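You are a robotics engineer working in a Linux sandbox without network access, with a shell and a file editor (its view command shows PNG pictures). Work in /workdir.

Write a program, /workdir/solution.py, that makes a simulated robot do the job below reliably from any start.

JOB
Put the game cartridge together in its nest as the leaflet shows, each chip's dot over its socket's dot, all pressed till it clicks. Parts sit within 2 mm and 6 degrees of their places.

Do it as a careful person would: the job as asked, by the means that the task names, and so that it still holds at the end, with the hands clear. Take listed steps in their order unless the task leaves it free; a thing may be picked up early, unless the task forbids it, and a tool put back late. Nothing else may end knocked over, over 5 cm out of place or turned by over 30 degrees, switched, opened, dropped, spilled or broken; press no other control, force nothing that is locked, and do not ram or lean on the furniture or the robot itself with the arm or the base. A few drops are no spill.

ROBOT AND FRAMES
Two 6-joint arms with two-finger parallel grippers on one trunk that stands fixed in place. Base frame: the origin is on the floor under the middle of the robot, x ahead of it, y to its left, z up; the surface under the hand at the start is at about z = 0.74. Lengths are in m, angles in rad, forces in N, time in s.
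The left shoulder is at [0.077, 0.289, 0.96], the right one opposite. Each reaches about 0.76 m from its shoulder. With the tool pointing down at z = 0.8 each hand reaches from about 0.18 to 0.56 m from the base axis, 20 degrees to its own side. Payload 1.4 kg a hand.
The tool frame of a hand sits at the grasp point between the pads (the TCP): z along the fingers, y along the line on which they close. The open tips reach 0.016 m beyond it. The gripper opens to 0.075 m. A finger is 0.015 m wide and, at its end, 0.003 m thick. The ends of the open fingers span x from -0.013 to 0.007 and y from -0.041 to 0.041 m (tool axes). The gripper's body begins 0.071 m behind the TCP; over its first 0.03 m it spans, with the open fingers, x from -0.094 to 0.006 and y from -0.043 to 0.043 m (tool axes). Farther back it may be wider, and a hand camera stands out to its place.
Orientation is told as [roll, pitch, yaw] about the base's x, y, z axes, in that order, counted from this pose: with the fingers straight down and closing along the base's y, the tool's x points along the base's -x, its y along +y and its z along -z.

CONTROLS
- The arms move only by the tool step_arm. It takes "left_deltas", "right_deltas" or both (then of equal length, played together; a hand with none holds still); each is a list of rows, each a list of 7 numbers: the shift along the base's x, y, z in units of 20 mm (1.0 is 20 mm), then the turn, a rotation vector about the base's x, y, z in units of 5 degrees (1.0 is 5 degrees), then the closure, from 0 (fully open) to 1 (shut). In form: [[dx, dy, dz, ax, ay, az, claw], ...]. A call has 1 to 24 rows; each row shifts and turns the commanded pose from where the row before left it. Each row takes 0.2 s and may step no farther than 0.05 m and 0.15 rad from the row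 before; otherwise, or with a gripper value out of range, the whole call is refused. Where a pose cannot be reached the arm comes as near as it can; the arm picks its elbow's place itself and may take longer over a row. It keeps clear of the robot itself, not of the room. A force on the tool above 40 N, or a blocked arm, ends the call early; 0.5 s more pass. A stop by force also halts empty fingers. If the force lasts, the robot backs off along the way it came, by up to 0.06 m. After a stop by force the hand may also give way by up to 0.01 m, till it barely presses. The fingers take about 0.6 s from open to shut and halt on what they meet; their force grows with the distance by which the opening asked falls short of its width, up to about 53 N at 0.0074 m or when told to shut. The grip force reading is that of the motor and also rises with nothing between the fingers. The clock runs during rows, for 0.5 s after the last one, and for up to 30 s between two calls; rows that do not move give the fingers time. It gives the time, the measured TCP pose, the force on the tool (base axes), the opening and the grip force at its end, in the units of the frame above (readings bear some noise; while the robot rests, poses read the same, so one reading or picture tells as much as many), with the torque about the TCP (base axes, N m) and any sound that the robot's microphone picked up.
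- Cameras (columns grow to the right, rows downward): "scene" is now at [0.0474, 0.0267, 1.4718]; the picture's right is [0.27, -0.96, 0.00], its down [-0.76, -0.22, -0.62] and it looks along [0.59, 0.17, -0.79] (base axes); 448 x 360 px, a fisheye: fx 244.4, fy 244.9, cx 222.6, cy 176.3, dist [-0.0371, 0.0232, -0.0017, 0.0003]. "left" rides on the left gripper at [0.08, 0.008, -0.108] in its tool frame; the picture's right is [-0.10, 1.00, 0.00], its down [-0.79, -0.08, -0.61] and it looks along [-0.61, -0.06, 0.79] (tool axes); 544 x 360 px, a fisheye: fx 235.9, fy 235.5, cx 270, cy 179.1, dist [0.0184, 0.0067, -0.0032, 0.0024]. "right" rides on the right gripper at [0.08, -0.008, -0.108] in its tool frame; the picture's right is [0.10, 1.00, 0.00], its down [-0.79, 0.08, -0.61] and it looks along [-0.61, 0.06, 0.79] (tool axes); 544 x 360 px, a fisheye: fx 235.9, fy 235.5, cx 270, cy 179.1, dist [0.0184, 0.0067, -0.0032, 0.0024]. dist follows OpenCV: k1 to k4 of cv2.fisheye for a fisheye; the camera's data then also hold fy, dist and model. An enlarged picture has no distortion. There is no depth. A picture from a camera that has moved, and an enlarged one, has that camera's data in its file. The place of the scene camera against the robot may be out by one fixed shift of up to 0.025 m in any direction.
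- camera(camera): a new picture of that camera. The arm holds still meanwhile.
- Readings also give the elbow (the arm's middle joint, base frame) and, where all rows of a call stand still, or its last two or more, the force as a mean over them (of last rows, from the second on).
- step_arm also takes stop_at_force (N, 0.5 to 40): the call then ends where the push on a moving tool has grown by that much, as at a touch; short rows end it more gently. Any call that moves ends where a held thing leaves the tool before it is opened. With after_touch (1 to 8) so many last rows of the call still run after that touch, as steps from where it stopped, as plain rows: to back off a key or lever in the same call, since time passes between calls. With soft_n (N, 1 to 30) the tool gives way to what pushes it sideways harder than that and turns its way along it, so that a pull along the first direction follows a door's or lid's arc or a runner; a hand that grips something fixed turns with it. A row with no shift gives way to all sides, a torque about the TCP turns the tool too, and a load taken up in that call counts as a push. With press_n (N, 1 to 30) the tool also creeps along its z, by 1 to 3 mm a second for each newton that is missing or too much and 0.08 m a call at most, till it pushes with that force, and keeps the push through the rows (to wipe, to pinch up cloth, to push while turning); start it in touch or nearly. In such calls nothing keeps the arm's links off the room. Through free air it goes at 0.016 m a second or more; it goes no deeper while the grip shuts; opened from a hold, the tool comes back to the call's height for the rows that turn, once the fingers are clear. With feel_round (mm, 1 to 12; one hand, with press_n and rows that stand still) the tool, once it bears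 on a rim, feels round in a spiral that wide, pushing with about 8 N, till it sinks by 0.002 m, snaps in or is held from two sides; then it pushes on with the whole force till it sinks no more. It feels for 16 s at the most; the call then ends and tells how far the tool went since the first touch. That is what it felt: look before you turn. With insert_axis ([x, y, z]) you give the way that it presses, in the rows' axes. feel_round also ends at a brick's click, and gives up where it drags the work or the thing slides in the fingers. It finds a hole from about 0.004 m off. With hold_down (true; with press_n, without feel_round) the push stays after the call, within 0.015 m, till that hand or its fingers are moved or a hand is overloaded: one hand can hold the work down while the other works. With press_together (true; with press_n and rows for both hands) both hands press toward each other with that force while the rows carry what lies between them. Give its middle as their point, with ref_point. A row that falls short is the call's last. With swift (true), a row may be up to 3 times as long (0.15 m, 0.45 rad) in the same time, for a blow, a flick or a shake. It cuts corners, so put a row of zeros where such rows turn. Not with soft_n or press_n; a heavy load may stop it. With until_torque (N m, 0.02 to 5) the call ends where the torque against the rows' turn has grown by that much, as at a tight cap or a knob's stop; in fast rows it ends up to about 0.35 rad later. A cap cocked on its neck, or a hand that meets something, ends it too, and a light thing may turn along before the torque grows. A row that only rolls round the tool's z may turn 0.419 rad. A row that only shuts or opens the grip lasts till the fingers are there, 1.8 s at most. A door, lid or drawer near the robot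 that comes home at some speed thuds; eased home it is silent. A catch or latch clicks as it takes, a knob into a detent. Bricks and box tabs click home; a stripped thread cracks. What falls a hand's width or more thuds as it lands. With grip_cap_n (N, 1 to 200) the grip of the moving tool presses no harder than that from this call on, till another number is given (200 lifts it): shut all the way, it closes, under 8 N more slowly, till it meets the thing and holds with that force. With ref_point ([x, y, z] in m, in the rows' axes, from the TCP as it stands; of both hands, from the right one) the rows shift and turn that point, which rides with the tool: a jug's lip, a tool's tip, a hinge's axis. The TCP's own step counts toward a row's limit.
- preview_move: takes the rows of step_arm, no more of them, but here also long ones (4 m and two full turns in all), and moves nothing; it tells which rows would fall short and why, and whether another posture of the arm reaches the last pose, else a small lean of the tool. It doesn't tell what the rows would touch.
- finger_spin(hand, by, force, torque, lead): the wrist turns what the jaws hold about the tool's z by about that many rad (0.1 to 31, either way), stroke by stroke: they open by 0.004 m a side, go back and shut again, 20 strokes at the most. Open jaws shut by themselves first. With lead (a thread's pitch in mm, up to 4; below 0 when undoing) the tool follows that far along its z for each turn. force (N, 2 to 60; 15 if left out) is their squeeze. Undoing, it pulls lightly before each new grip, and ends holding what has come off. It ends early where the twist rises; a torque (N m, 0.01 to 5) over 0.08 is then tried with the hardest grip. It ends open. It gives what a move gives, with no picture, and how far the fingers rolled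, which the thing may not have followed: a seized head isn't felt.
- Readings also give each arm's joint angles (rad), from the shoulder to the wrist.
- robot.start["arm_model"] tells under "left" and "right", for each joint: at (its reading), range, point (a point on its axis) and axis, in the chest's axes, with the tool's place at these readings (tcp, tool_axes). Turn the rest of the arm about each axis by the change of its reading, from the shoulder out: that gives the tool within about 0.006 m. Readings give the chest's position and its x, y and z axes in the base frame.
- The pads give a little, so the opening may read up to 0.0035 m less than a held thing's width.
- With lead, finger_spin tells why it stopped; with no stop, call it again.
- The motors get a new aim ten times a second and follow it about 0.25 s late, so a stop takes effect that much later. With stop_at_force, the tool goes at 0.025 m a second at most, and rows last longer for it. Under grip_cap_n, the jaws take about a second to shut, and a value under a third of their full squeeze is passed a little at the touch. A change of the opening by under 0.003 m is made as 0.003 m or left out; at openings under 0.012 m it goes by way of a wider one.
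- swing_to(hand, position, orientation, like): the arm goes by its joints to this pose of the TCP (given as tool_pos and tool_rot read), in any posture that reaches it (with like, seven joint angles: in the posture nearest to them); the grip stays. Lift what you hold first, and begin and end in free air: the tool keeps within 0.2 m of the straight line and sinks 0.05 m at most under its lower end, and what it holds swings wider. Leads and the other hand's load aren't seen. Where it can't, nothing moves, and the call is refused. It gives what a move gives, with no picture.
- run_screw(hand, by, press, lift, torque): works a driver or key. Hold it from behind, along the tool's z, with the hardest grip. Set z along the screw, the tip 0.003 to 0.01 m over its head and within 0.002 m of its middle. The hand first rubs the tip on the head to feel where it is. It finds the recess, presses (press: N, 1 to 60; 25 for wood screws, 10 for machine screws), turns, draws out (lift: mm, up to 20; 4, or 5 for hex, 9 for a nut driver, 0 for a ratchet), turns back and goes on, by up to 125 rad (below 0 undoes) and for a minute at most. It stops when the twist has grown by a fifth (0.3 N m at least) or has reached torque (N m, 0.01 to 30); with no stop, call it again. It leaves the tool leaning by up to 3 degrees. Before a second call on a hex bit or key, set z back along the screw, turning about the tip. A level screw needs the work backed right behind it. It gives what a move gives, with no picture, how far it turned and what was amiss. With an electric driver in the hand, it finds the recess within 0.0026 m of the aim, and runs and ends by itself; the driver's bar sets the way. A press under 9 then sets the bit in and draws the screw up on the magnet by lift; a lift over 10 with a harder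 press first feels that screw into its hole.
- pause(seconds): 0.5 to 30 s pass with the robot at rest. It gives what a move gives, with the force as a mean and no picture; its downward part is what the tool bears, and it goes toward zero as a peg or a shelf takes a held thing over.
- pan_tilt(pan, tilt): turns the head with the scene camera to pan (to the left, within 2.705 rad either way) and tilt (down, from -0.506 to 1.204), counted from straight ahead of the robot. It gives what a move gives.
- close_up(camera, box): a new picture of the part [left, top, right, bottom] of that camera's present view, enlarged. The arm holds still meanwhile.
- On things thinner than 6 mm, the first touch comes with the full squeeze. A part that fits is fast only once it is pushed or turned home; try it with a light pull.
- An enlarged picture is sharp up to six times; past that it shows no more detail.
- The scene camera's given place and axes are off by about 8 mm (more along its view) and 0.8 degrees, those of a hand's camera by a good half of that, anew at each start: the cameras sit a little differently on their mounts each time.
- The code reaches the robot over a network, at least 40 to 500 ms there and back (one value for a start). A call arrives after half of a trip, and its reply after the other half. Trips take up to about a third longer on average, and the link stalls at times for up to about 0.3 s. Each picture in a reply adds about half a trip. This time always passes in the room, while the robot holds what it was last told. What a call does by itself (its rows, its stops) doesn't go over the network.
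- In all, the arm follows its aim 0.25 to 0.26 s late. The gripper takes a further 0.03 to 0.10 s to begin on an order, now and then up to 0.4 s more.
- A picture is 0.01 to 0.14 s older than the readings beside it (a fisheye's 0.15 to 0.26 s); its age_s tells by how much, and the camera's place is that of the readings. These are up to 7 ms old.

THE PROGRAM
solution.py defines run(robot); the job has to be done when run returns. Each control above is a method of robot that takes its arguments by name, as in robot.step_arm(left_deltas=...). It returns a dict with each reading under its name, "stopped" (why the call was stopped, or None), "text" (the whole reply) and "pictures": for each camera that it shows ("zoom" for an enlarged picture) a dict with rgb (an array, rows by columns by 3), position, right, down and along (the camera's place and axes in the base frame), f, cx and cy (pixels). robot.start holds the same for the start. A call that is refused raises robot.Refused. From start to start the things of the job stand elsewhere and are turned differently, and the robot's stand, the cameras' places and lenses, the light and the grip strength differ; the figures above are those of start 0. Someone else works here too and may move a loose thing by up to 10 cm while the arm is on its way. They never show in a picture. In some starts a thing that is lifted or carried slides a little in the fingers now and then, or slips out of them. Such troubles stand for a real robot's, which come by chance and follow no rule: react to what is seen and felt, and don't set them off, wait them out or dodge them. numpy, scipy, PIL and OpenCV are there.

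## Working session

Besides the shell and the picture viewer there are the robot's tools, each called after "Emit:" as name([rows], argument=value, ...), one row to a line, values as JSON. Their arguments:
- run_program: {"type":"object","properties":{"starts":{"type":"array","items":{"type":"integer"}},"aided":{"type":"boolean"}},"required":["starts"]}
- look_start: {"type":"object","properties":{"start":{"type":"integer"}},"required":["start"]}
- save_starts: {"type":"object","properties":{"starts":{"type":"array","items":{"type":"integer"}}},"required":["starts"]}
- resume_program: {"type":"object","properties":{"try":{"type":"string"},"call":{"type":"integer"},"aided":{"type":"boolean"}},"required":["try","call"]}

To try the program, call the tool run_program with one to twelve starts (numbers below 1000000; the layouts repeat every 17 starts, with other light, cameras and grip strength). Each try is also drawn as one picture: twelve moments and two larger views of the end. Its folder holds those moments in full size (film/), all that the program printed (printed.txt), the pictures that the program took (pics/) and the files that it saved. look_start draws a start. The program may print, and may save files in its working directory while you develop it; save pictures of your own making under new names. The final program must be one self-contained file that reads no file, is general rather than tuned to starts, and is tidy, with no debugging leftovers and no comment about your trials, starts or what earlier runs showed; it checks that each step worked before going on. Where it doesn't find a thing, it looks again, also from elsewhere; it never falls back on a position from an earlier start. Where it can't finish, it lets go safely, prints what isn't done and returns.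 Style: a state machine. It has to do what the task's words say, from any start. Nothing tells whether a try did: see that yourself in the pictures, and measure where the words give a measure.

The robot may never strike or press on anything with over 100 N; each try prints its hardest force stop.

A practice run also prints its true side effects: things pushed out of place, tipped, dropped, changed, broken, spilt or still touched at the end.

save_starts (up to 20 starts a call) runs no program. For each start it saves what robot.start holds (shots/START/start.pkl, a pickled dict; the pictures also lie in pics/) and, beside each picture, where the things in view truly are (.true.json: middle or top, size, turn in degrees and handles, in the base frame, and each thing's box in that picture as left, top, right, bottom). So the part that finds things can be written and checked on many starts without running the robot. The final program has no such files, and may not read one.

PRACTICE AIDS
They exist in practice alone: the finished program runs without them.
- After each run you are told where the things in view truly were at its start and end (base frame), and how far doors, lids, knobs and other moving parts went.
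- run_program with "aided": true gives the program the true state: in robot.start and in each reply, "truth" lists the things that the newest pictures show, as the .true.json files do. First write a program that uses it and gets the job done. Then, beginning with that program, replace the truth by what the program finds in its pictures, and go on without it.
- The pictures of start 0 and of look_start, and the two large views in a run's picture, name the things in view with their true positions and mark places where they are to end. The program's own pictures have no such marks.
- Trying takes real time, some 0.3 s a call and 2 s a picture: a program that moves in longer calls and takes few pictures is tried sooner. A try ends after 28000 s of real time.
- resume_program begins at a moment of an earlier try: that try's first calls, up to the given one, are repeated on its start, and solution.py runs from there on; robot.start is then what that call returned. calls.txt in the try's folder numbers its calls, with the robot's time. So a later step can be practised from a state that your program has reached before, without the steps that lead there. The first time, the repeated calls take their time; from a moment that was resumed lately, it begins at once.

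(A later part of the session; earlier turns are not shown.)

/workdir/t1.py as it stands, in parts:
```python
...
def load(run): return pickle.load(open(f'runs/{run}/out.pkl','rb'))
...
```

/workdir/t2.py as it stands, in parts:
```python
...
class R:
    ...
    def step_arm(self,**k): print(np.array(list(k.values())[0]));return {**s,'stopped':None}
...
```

```bash
cd /workdir && ls /tmp/nud_* runs runs/013* | head -60; cat nud.py lg.py st.py; python3 st.py 013_start1 013_start2 013_start8 2>&1 | tail -40
```

```text
/tmp/nud_012_start0.pkl
/tmp/nud_012_start4.pkl
/tmp/nud_012_start6.pkl
/tmp/nud_013_start8.pkl
/tmp/nud_013_start9.pkl

runs:
002_start10
003_start0
004_start0
004_start10
005_start0
005_start10
006_start0
006_start10
006_start6
007_start0
007_start10
007_start4
007_start9
008_start0
008_start10
008_start4
008_start9
009_start0
009_start10
010_start0
010_start4
010_start6
011_start4
011_start6
012_start0
012_start4
012_start6
013_start1
013_start2
013_start3
013_start5
013_start7
013_start8
013_start9

runs/013_start1:
calls.txt
film
film.png
log.txt
pics
printed.txt
rec.pkl
solution.py

runs/013_start2:
calls.txt
film
film.png
log.txt
pics
printed.txt
rec.pkl
import sys,numpy as np,pickle
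import mat
np.set_printoptions(precision=0,suppress=True,linewidth=200)
run=sys.argv[1];rows=[];done=[]
def hook(S,b,v):
    if done: return
    done.append(1);f=S.Arm.follow
    def follow(self,postures,free=True):
        a0=self.angles;lag=self.lag.copy();aim0=self.aim.copy();r=f(self,postures,free)
        rows.append(dict(n=S.STATE['n'],side=self.side,k=len(postures),want=postures[-1]-a0,last=postures[-1]-np.vstack([a0,postures])[-2],got=self.angles-a0,trail0=aim0-a0,trail=self.aim-self.angles,lag=lag,q=a0,free=free,ok=r))
        return r
    S.Arm.follow=follow
mat.replay(run,hook,sol=sys.argv[2] if len(sys.argv)>2 else 'solution.py')
pickle.dump(rows,open(f'/tmp/nud_{run}.pkl','wb'))
import sys,re
run=sys.argv[1];lo,hi=(map(int,sys.argv[2].split(':')) if len(sys.argv)>2 else (0,9999));skip=sys.argv[3] if len(sys.argv)>3 else 'reg q|watch|steer|rel |STATE'
for l in open(f'runs/{run}/log.txt'):
    m=re.match(r'\[(\d+) \d+s\] (.*)',l)
    if m and lo<=int(m[1])<=hi and not re.search(skip+'|stops so far',l):
        t=re.sub(r'-?\d+\.\d*',lambda x:('%.1f'%float(x[0])).replace('-0.0','0').replace('.0','') if abs(float(x[0]))>=1 else ('%.2f'%float(x[0])).replace('0.','.'),m[2])
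        print(m[1],re.sub(r'\s+',' ',t).replace('[ ','[').replace(' ]',']')[:150])
import sys,re
# steering efficiency per run: list of (call, error) sequences
for run in sys.argv[1:]:
    seq=[];out=[];last=None
    for l in open(f'runs/{run}/log.txt'):
        m=re.match(r'\[(\d+) \d+s\] (\w+)(.*)',l)
        if not m: continue
        if m[2]=='steer': seq.append(float(l.split()[-1]))
        elif m[2] in('closed','landed','bore','TROUBLE') : out.append(m[2][0]+str(len(seq)));seq=[]
    print(run,' '.join(out))
013_start1 c5 l2 c8 l4 b1 c6 l7 b2 c3 l3 b2 c4 l1 b1 c9 l4 b1 c2 l3 b1
013_start2 T0 c5 l11 c5 l11 l11 b4 c3 l4 b2 c7 l7 b3 c6 l6 b1 c4 l2 b1 c8 T0 l11 b1
013_start8 c9 l11 l2 c8 l10 l2 l4 l11 b3 c7 l11 b2 c10 l5 l8 l11 l4 T0 c10 l7 b3 c3 l11 b4 c5 l3 l11 l11 l6 T0 c10 T11 l1 l11 b3 c4 T0 l8 l3 b3
```

```bash
cd /workdir && python3 lg.py 013_start8 0:9999 'reg q|watch|STATE|steer' | head -120
```

```text
8 mount .91
13 mount .82
16 seek 12 .86 [35.3 140.1 12.1 180 .02]
16 route left 51 90 -.00 True [.00 .00 11.5] -90
37 closed 50.2 [.51 -.71 -.16 -1.4 -.94 .10]
71 landed [-.89 .49 4.1 -.50 .71 -.47] 3.1 2.8
79 landed [.35 -.27 3.9 -.12 -.06 .26] 2.2 4.6
82 rest .91 [-.22 .16 .41 .03 -.05 .11] False
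85 seek 12 .74 [50.1 -125.1 10.2 -.23 .01]
85 route left 40.4 -.23 20 True [13.3 8.2 14.1] .11
104 closed 39.5 [1.6 -1.2 2.6 -.81 -.03 -.38]
135 landed [1.2 -.32 3.5 -.20 .45 -1.2] 28.9 2.1
143 landed [1.4 -.32 3.2 -.12 -.00 .06] 26.2 2
155 landed [1.5 -.41 3.2 -.30 -.63 .22] 28.9 2
181 landed [1.5 .09 3 .05 -.11 -.98] 24.9 2
184 rest .82 [-.19 -.25 1.3 -.11 .05 -.37] False
197 TEXT heard: snap
197 bore 22 [-.50, -.40, 19.5]
200 rest .82 [.10 -.04 .36 -.32 -1.4 -.16] True
203 seek 12 .82 [-19.9 -124.9 10.2 180 .00]
203 route left 15.8 -90 -.00 True [-13.7 13.1 14.1] 90.1
221 closed 15.2 [-.05 -.46 2.2 .07 .03 -.57]
255 landed [-.33 -.13 1.3 -.06 .70 -.05] .40 5.3
258 rest .76 [-.22 -.21 1.6 .51 .20 -.13] False
268 TEXT heard: snap
268 bore 22 [-.90, 1, 21.6]
271 rest .83 [-.06 .05 .46 .45 .02 -.00] True
273 seek 12 .85 [-89.9 -124.8 10.2 -179.6 .00]
273 route left 20.1 .45 -.00 True [-13.2 -11.4 14.1] -89.9
296 closed 19.8 [.29 -.24 -.09 -1.4 1.4 .10]
317 landed [.27 -.50 3.1 -.16 .27 1.1] 7 3.1
337 landed [-.31 -.25 3 -.35 -.28 1.5] 5.3 4.4
363 landed [.13 -.27 3.1 -.15 -.74 3] 5.3 5.2
375 landed [.02 -.50 3.2 -.22 .18 .08] 7.2 3.3
378 rest .88 [.07 -1.6 3.7 -1.6 .14 -8] False
378 TROUBLE it is not in its seat
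381 tilted .71 .78 5.6 [-13.2 -13.1 18.9]
381 seek 12 .71 [-13.1 -12.7 17.6 82.6 .00]
381 rest .76 [.04 -1.7 3.6 -2.6 .35 -7.5] False
381 route left 20.1 -97.4 -.00 True [-13.2 -11.4 14.1] -89.9
404 closed 19.4 [2.4 .57 .90 -.44 -.23 .34]
428 landed [-.42 .00 .92 -.18 .21 -1.1] .92 6.8
431 rest .79 [-.38 .06 1.1 -.06 -.03 -.40] False
444 TEXT heard: snap
444 bore 22 [-.60, -1, 21.3]
447 rest .86 [.01 -.03 .10 -.38 -.32 -.96] True
451 seek 12 .89 [15.2 -190.2 9 15.4 .00]
451 route right 19.6 105.4 20 True [12.8 -27.8 14.3] 60.1
460 closed 18.2 [-.35 -.31 .04 .46 .13 .98]
493 landed [-.61 .07 2.1 .29 .17 -.34] .73 4.4
496 rest .99 [-.30 -.04 1.2 2.1 -.96 .00] False
510 TEXT heard: snap
510 bore 22 [.70, -.30, 23.3]
513 rest .87 [.20 .00 .00 2 -1.1 -.00] True
515 seek 12 .81 [-54.6 -190.1 8 .01 .00]
515 route left 18.1 -90 10 True [-14.2 -30.4 13.1] -89.9
530 closed 17.5 [-.21 .15 -1.9 -.03 -.02 .50]
546 landed [-.23 -.04 -.73 -.03 .27 -1] 11.3 14.5
572 landed [-.39 1.7 1.4 -.22 .95 -.40] 6.1 3.8
598 landed [.11 -.61 3.5 -.44 .18 -2.4] 16.4 2.5
614 landed [.59 -.26 3.1 -.05 -.21 -.07] 10 2.4
617 rest .86 [.60 -3.5 2.3 -.83 .27 -2.3] False
617 TROUBLE it is not in its seat
620 tilted .86 1 6.2 [-13.6 -32.5 15.1]
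620 seek 12 1 [-13.6 -32.5 15.1 -1.7 6.2]
620 rest 1 [.57 -2 2.6 6 -1.1 -1.9] False
620 route left 18.1 -91.8 -.00 True [-14.2 -30.4 13.1] -89.9
643 closed 17.1 [1.4 .59 1.5 -.93 -.53 -.51]
673 TROUBLE the hand does not line up
673 route left 17.1 -88.8 1.5 True [-14.2 -30.4 13.1] -90
682 landed [1.6 -1.4 5.1 -.34 -.15 .46] 46.8 7.3
708 landed [-.15 .45 2.5 -.20 .26 -2.3] 1.5 2.9
711 rest 1 [.00 .16 1.9 -1.4 -.13 -1.2] False
724 TEXT heard: snap
724 bore 22 [.00, .30, 18.7]
727 rest .98 [-.04 .02 2 .15 .02 -.76] True
730 seek 12 .63 [-65.2 168.6 -.06 -62.4 .02]
730 route left 58 27.6 -5 True [.00 .00 13.8] 90
741 closed 57.4 [1.3 .22 .35 1.9 .01 -.39]
748 SLID? .30 [.49, .49, .49] .88
748 SLID [1.2 -.06 2.1 .33 -.82 .84]
748 TROUBLE it slid in the fingers
748 route left 57 89.2 -5.1 True [.00 .00 13.8] 90.3
750 SLID? .51 [.76, .76, .76] .79
750 SLID [-.99 .06 1.7 .15 -1.6 -.00]
770 landed [-.48 -.04 3.5 -.18 .46 .45] 4.2 3.6
780 landed [-.27 -.58 3.2 -.54 .39 -.10] 2.2 2.4
783 rest .94 [-.32 -.08 2 -.13 .26 -.01] False
797 TEXT heard: snap
797 bore 27 [-1, 1.3, 26.4]
800 rest .98 [-.02 -.21 .84 -.30 .55 .01] True
```

```bash
cd /workdir && cat > an7.py <<'E'
import pickle,numpy as np,sys
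np.set_printoptions(precision=0,suppress=True,linewidth=200)
R=pickle.load(open('/tmp/nud_013_start8.pkl','rb'))
lo,hi=int(sys.argv[1]),int(sys.argv[2])
f=lambda a:' '.join('%4.0f'%x for x in a*1000)
for r in R:
    if lo<=r['n']<=hi: print(r['n'],r['side'][0],r['k'],'want',f(r['want']),'| got',f(r['got']),'| tr0',f(r['trail0']),'| tr',f(r['trail']))
E
python3 lg.py 013_start8 60:125 'reg q|watch|STATE' | head -50; python3 an7.py 60 125
```

```text
61 steer [.34 -.34 -.99 -.34 .09 -.30] 2.4
63 steer [.26 -.28 -1 -.33 .08 -.17] 2.1
65 steer [.21 -.45 -1.1 -.40 -.05 .43] 2.6
67 steer [1.4 1.8 .08 .86 -.99 .97] 6.2
69 steer [.71 -.07 -.29 .53 -.62 .51] 2.4
71 landed [-.89 .49 4.1 -.50 .71 -.47] 3.1 2.8
75 steer [-.36 .30 -4.6 .28 .34 -.22] 4.5
77 steer [-.06 .10 .54 .16 -.03 -.23] 1
79 landed [.35 -.27 3.9 -.12 -.06 .26] 2.2 4.6
82 rest .91 [-.22 .16 .41 .03 -.05 .11] False
85 seek 12 .74 [50.1 -125.1 10.2 -.23 .01]
85 route left 40.4 -.23 20 True [13.3 8.2 14.1] .11
89 steer [2 .47 -1.1 -.04 -.14 .02] 1.1
91 steer [.50 .46 -.11 -.15 .30 .18] .42
93 steer [-1.2 .30 -3.5 .02 .44 .18] 6.3
95 steer [-1.1 .49 -3.2 .08 .46 -.31] 5.8
97 steer [-1.1 .62 -3.1 .17 .44 -.49] 5.6
99 steer [-.64 .27 -1 .13 .38 -.48] 1.9
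101 steer [-1.2 -1.4 -.15 1.5 -.96 .87] 1.4
103 steer [-.69 -.34 -.37 .73 -.27 .30] .86
104 closed 39.5 [1.6 -1.2 2.6 -.81 -.03 -.38]
115 steer [-.83 -.70 -.59 -.24 -.46 -.15] 2.6
117 steer [-.93 -.82 -.55 -.25 -.46 .05] 2.9
119 steer [-.42 .41 -.55 .08 -.64 .54] 1.2
121 steer [-.29 .55 -.60 .03 -.67 1.1] 1.6
123 steer [-.34 .12 -.63 -.12 -.67 1.6] 1.6
125 steer [-.38 .22 -.68 -.05 -.66 1.4] 1.4
60 l 1 want    0    0    0    0    0  -11 | got    2    0    0    1    1  -10 | tr0    2   -0    2   -7    3   13 | tr   -0   -0    2   -4    1  -11
62 l 1 want    0    0    0    0    0  -10 | got    0    0    0    0    0   -2 | tr0   -0   -0    2   -4    1  -11 | tr    2   -0    2   -3    2  -18
64 l 1 want    0    0    0    0    0   -8 | got    0    0    0    4    0  -10 | tr0    2   -0    2   -3    2  -18 | tr    1   -0    2   -7    2  -10
66 l 1 want  -15    0    0    0  -40  -13 | got  -10    0    0    0  -33  -14 | tr0    1   -0    2   -7    2  -10 | tr   -9   -0    2   -3  -16  -11
68 l 1 want    0    0    0    0   13    6 | got    0    0    0   -2   14    8 | tr0   -9   -0    2   -3  -16  -11 | tr    1   -0    2   -1   12   12
72 l 3 want    0  -20  -14   34    0   -0 | got    0  -14   -6   30    0    0 | tr0   -0   32    2   -1    2    2 | tr    1  -29  -17    8    1    1
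74 l 2 want    5   -4   11  -34   14   14 | got    7  -10    9  -33   13   19 | tr0    1  -29  -17    8    1    1 | tr    6  -20   15  -12   14    9
76 l 1 want    0   13    0   -7    0    0 | got   -1   14    2   -9   -1   -2 | tr0    6  -20   15  -12   14    9 | tr    1   22   -1   -9    2    2
81 l 3 want    0  -26  -19   45    0   -0 | got    0  -30   -7   38    0    0 | tr0    2   32    3    5   -6   -0 | tr    0  -21  -22   12    1   -0
83 l 2 want    0  -20  -18   38    0   -0 | got   -2  -15  -21   41    0    0 | tr0    0  -21  -22   12    1   -0 | tr    2  -27  -12    5    1   -0
84 l 7 want   58  135 -433 -116 -213  608 | got   58  129 -427 -110 -215  606 | tr0    2  -27  -12    5    1   -0 | tr    7   28  -19  -16  -10   14
86 l 11 want   42  118  -58   47  385 1024 | got   42  115  -58   45  382 1019 | tr0    7   28  -19  -16  -10   14 | tr    7   27  -15    8   16   17
88 l 3 want   -3   17   31  -42    1    1 | got   -6   14   38  -44    0    4 | tr0    7   27  -15    8   16   17 | tr   -4   27    7  -11    2   11
90 l 1 want    0    0    0   -7    8   -6 | got    0   -4    6  -10    6   -9 | tr0   -4   27    7  -11    2   11 | tr    1    5   -8   -9   16   -9
92 l 4 want   -3   15    3  -16   -5    2 | got   -3   11    7  -18   -4    3 | tr0    1    5   -8   -9   16   -9 | tr   -6   29    8   -9  -12   12
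94 l 1 want    0    0   13  -10    0    9 | got    2   -2    0    0    2    7 | tr0   -6   29    8   -9  -12   12 | tr   -1    4   23  -20   -0   15
96 l 1 want    0    0   12  -10    0    0 | got    1    2    0    0    0    4 | tr0   -1    4   23  -20   -0   15 | tr   -0   -0   24  -22    2   -3
98 l 1 want    0    0   12   -9    0    0 | got    0    0    7   -7    0    0 | tr0   -0   -0   24  -22    2   -3 | tr    1    2   17  -15    2    1
100 l 1 want  -14    0    0    0  -47  -26 | got  -17   -2    1   -1  -46  -28 | tr0    1    2   17  -15    2    1 | tr   -3    4   -1   -3  -12   -9
102 l 1 want   10    0    0    0   22    6 | got   12    0    0    0   25   10 | tr0   -3    4   -1   -3  -12   -9 | tr    6    2   -0   -3   12   10
106 l 3 want   -0  -14  -28   42   -0   -0 | got   -2  -10  -13   32    0   -1 | tr0    4    2    8   -6   10   10 | tr    3  -29  -27   15    1    2
108 l 2 want   -0  -13  -33   46   -0   -0 | got   -2   -6  -61   47    0    0 | tr0    3  -29  -27   15    1    2 | tr    3  -29    3   12    1    1
109 l 9 want -191 -465  861 -404  -41 -178 | got -186 -466  864 -403  -41 -178 | tr0    3  -29    3   12    1    1 | tr   -9  -25   13  -14  -12  -11
112 l 2 want  -11   27   -1  -25   -5   -4 | got   -9   37   -7  -21   -5   -4 | tr0   -9  -25   13  -14  -12  -11 | tr   -8   16   -9  -17  -12  -10
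114 l 2 want   -4    7   19  -42    0   -0 | got   -5   18    2  -25    2    0 | tr0   -8   16   -9  -17  -12  -10 | tr   -6   12   31  -31   -1    1
116 l 1 want    0    0    0    0   -7   -6 | got    1   -2    0    0   -2   -3 | tr0   -6   12   31  -31   -1    1 | tr   -1   -2    2   -5  -16  -14
118 l 1 want    0    0    0    0   -7   -6 | got    0    0    0    0  -10   -7 | tr0   -1   -2    2   -5  -16  -14 | tr   -0   -4    2   -5  -11  -11
120 l 1 want    0    0    0    0    0   -6 | got   -1    0    0    0    0   -9 | tr0   -0   -4    2   -5  -11  -11 | tr    1   -4    2   -5    0   -9
122 l 1 want    0    0    0    0    0   -6 | got    0    0    0    0    0   -9 | tr0    1   -4    2   -5    0   -9 | tr    0   -4    2   -5    0   -8
124 l 1 want    0    0    0    0    0    6 | got    0    0    0    0    0    5 | tr0    0   -4    2   -5    0   -8 | tr    0   -4    2   -5    0   14
```

```bash
cd /workdir && sed -n '314,319p' runs/013_start8/calls.txt | cut -c1-250; cat > fr.py <<'E'
import numpy as np
def run(robot):
    side='left'
    def pic():
        robot.close_up(camera=side,box=[210,85,330,205])
    pic()
    r=robot.step_arm(left_deltas=[[0,0,0,0,0,0,1]]*2,press_n=10,feel_round=4,insert_axis=[0,0,-1])
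    print(robot.start['text'][:600]);print(r['text'])
    pic()
E
cp fr.py solution.py
```

```text
314 293.2 s step_arm
315 293.3 s close_up
316 295.1 s step_arm
317 295.3 s close_up
318 296.9 s step_arm
319 297.0 s close_up
```

Emit:
resume_program(try="013_start8", call=317)

```text
start 8: the program ran to its end; ended at 314 s after 3 calls; force stops 0; side effects: cart lock is still touched; picture: runs/014_start8/film.png
truly, at the start (base frame, m): cartridge board middle [0.495, 0.25, 0.763], turned 90.0 degrees; game chip middle [0.51, -0.015, 0.762], turned -90.0 degrees; save chip middle [0.44, -0.015, 0.762], turned 90.0 degrees; lock chip middle [0.37, -0.015, 0.762], turned 0.0 degrees; coin cell middle [0.475, -0.08, 0.759], turned -90.0 degrees; tin shield middle [0.405, -0.08, 0.759], turned -90.0 degrees; cartridge front shell middle [0.394, 0.279, 0.754], turned -153.0 degrees; teal job tray middle [0.425, 0.11, 0.767], turned -90.0 degrees; cartridge back shell middle [0.46, 0.11, 0.76], turned -90.0 degrees; white parts box inner wall middle [0.372, -0.6, 0.741], turned to 0.0 degrees (shut 90.0, open 0.0); white parts box wall top middle [0.372, -0.625, 0.741], turned to -0.0 degrees (shut 90.0, open 0.0); white parts box right front ear middle [0.263, -0.649, 0.741], turned to -0.0 degrees (shut 90.0, open 0.0); white parts box front wall middle [0.372, -0.651, 0.741], turned to -0.0 degrees (shut 90.0, open 0.0); white parts box left front ear middle [0.481, -0.649, 0.741], turned to -0.0 degrees (shut 90.0, open 0.0); leaflet middle [0.68, 0.11, 0.873], turned -90.0 degrees; white parts box right side middle [0.263, -0.75, 0.741], turned to 0.0 degrees (shut 90.0, open 0.0)
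truly, at the end (base frame, m): cartridge board middle [0.46, 0.109, 0.761], turned -90.0 degrees; game chip middle [0.474, 0.117, 0.765], turned -90.0 degrees; save chip middle [0.447, 0.122, 0.764], turned -90.0 degrees; lock chip middle [0.447, 0.096, 0.768], turned -98.0 degrees; coin cell middle [0.475, -0.08, 0.757], turned -90.0 degrees; tin shield middle [0.405, -0.08, 0.757], turned -90.0 degrees; cartridge front shell middle [0.394, 0.279, 0.754], turned -153.0 degrees; cartridge back shell middle [0.46, 0.11, 0.758], turned -90.0 degrees; teal job tray middle [0.425, 0.11, 0.766], turned -90.0 degrees; leaflet middle [0.68, 0.11, 0.873], turned -90.0 degrees; white parts box inner wall middle [0.372, -0.6, 0.741], turned to 0.0 degrees (shut 90.0, open 0.0); white parts box wall top middle [0.372, -0.625, 0.741], turned to -0.0 degrees (shut 90.0, open 0.0); white parts box right front ear middle [0.263, -0.649, 0.741], turned to -0.0 degrees (shut 90.0, open 0.0); white parts box front wall middle [0.372, -0.651, 0.741], turned to -0.0 degrees (shut 90.0, open 0.0); white parts box left front ear middle [0.481, -0.649, 0.741], turned to -0.0 degrees (shut 90.0, open 0.0); white parts box right side middle [0.263, -0.75, 0.741], turned to 0.0 degrees (shut 90.0, open 0.0)
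truly, parts that move: white parts box inner wall turns from 90 (shut) to 0 (open) degrees: 0 at the start, 0 to 0 on the way, 0 at the end; white parts box wall top turns from 90 (shut) to 0 (open) degrees: -0 at the start, -0 to -0 on the way, -0 at the end; white parts box right front ear turns from 90 (shut) to 0 (open) degrees: -0 at the start, -0 to -0 on the way, -0 at the end; white parts box front wall turns from 90 (shut) to 0 (open) degrees: -0 at the start, -0 to -0 on the way, -0 at the end; white parts box left front ear turns from 90 (shut) to 0 (open) degrees: -0 at the start, -0 to -0 on the way, -0 at the end; white parts box right side turns from 90 (shut) to 0 (open) degrees: 0 at the start, 0 to 0 on the way, 0 at the end
2.61 times; it has an f, cx and cy of its own
time_s: 313.4
left_tool_pos: [0.4431, 0.0906, 0.7818]
left_tool_rot: [0.047, 0.061, -1.534]
left_wrist_force: [2.0, -0.1, 10.3]
left_mean force: [-0.54, 0.48, 9.33]
left_moment: [-0.04, 0.1, -0.04]
left_gripper_width: 0.0198
left_finger_force: 28.6
left_joint angles: [0.611, 0.916, 0.0, 1.311, 0.915, 1.648, -0.925]
left_elbow: [0.248, 0.168, 1.1211]
right_tool_pos: [0.285, -0.3981, 0.9504]
right_tool_rot: [0.023, -0.091, -0.089]
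right_wrist_force: [-0.5, 0.0, -0.3]
right_mean force: [0.15, -0.01, -0.04]
right_moment: [-0.02, -0.02, 0.0]
right_gripper_width: 0.0749
right_finger_force: 0.2
right_joint angles: [-0.389, -0.009, 0.0, 1.939, 1.131, 1.524, -0.3]
right_elbow: [0.076, -0.3069, 1.224]
left joints allow a turn about the tool's z of: [1.047, -3.142]
the left tool went since the first touch: [-0.0001, -0.0012, -0.0012]
chest position: [-0.0003, 0.0002, 0.96]
chest axes: [[1.0, 0.0, 0.0002], [0.0, 1.0, 0.0], [-0.0002, 0.0, 1.0]]
head pan, tilt: [0.0, 1.079]
```

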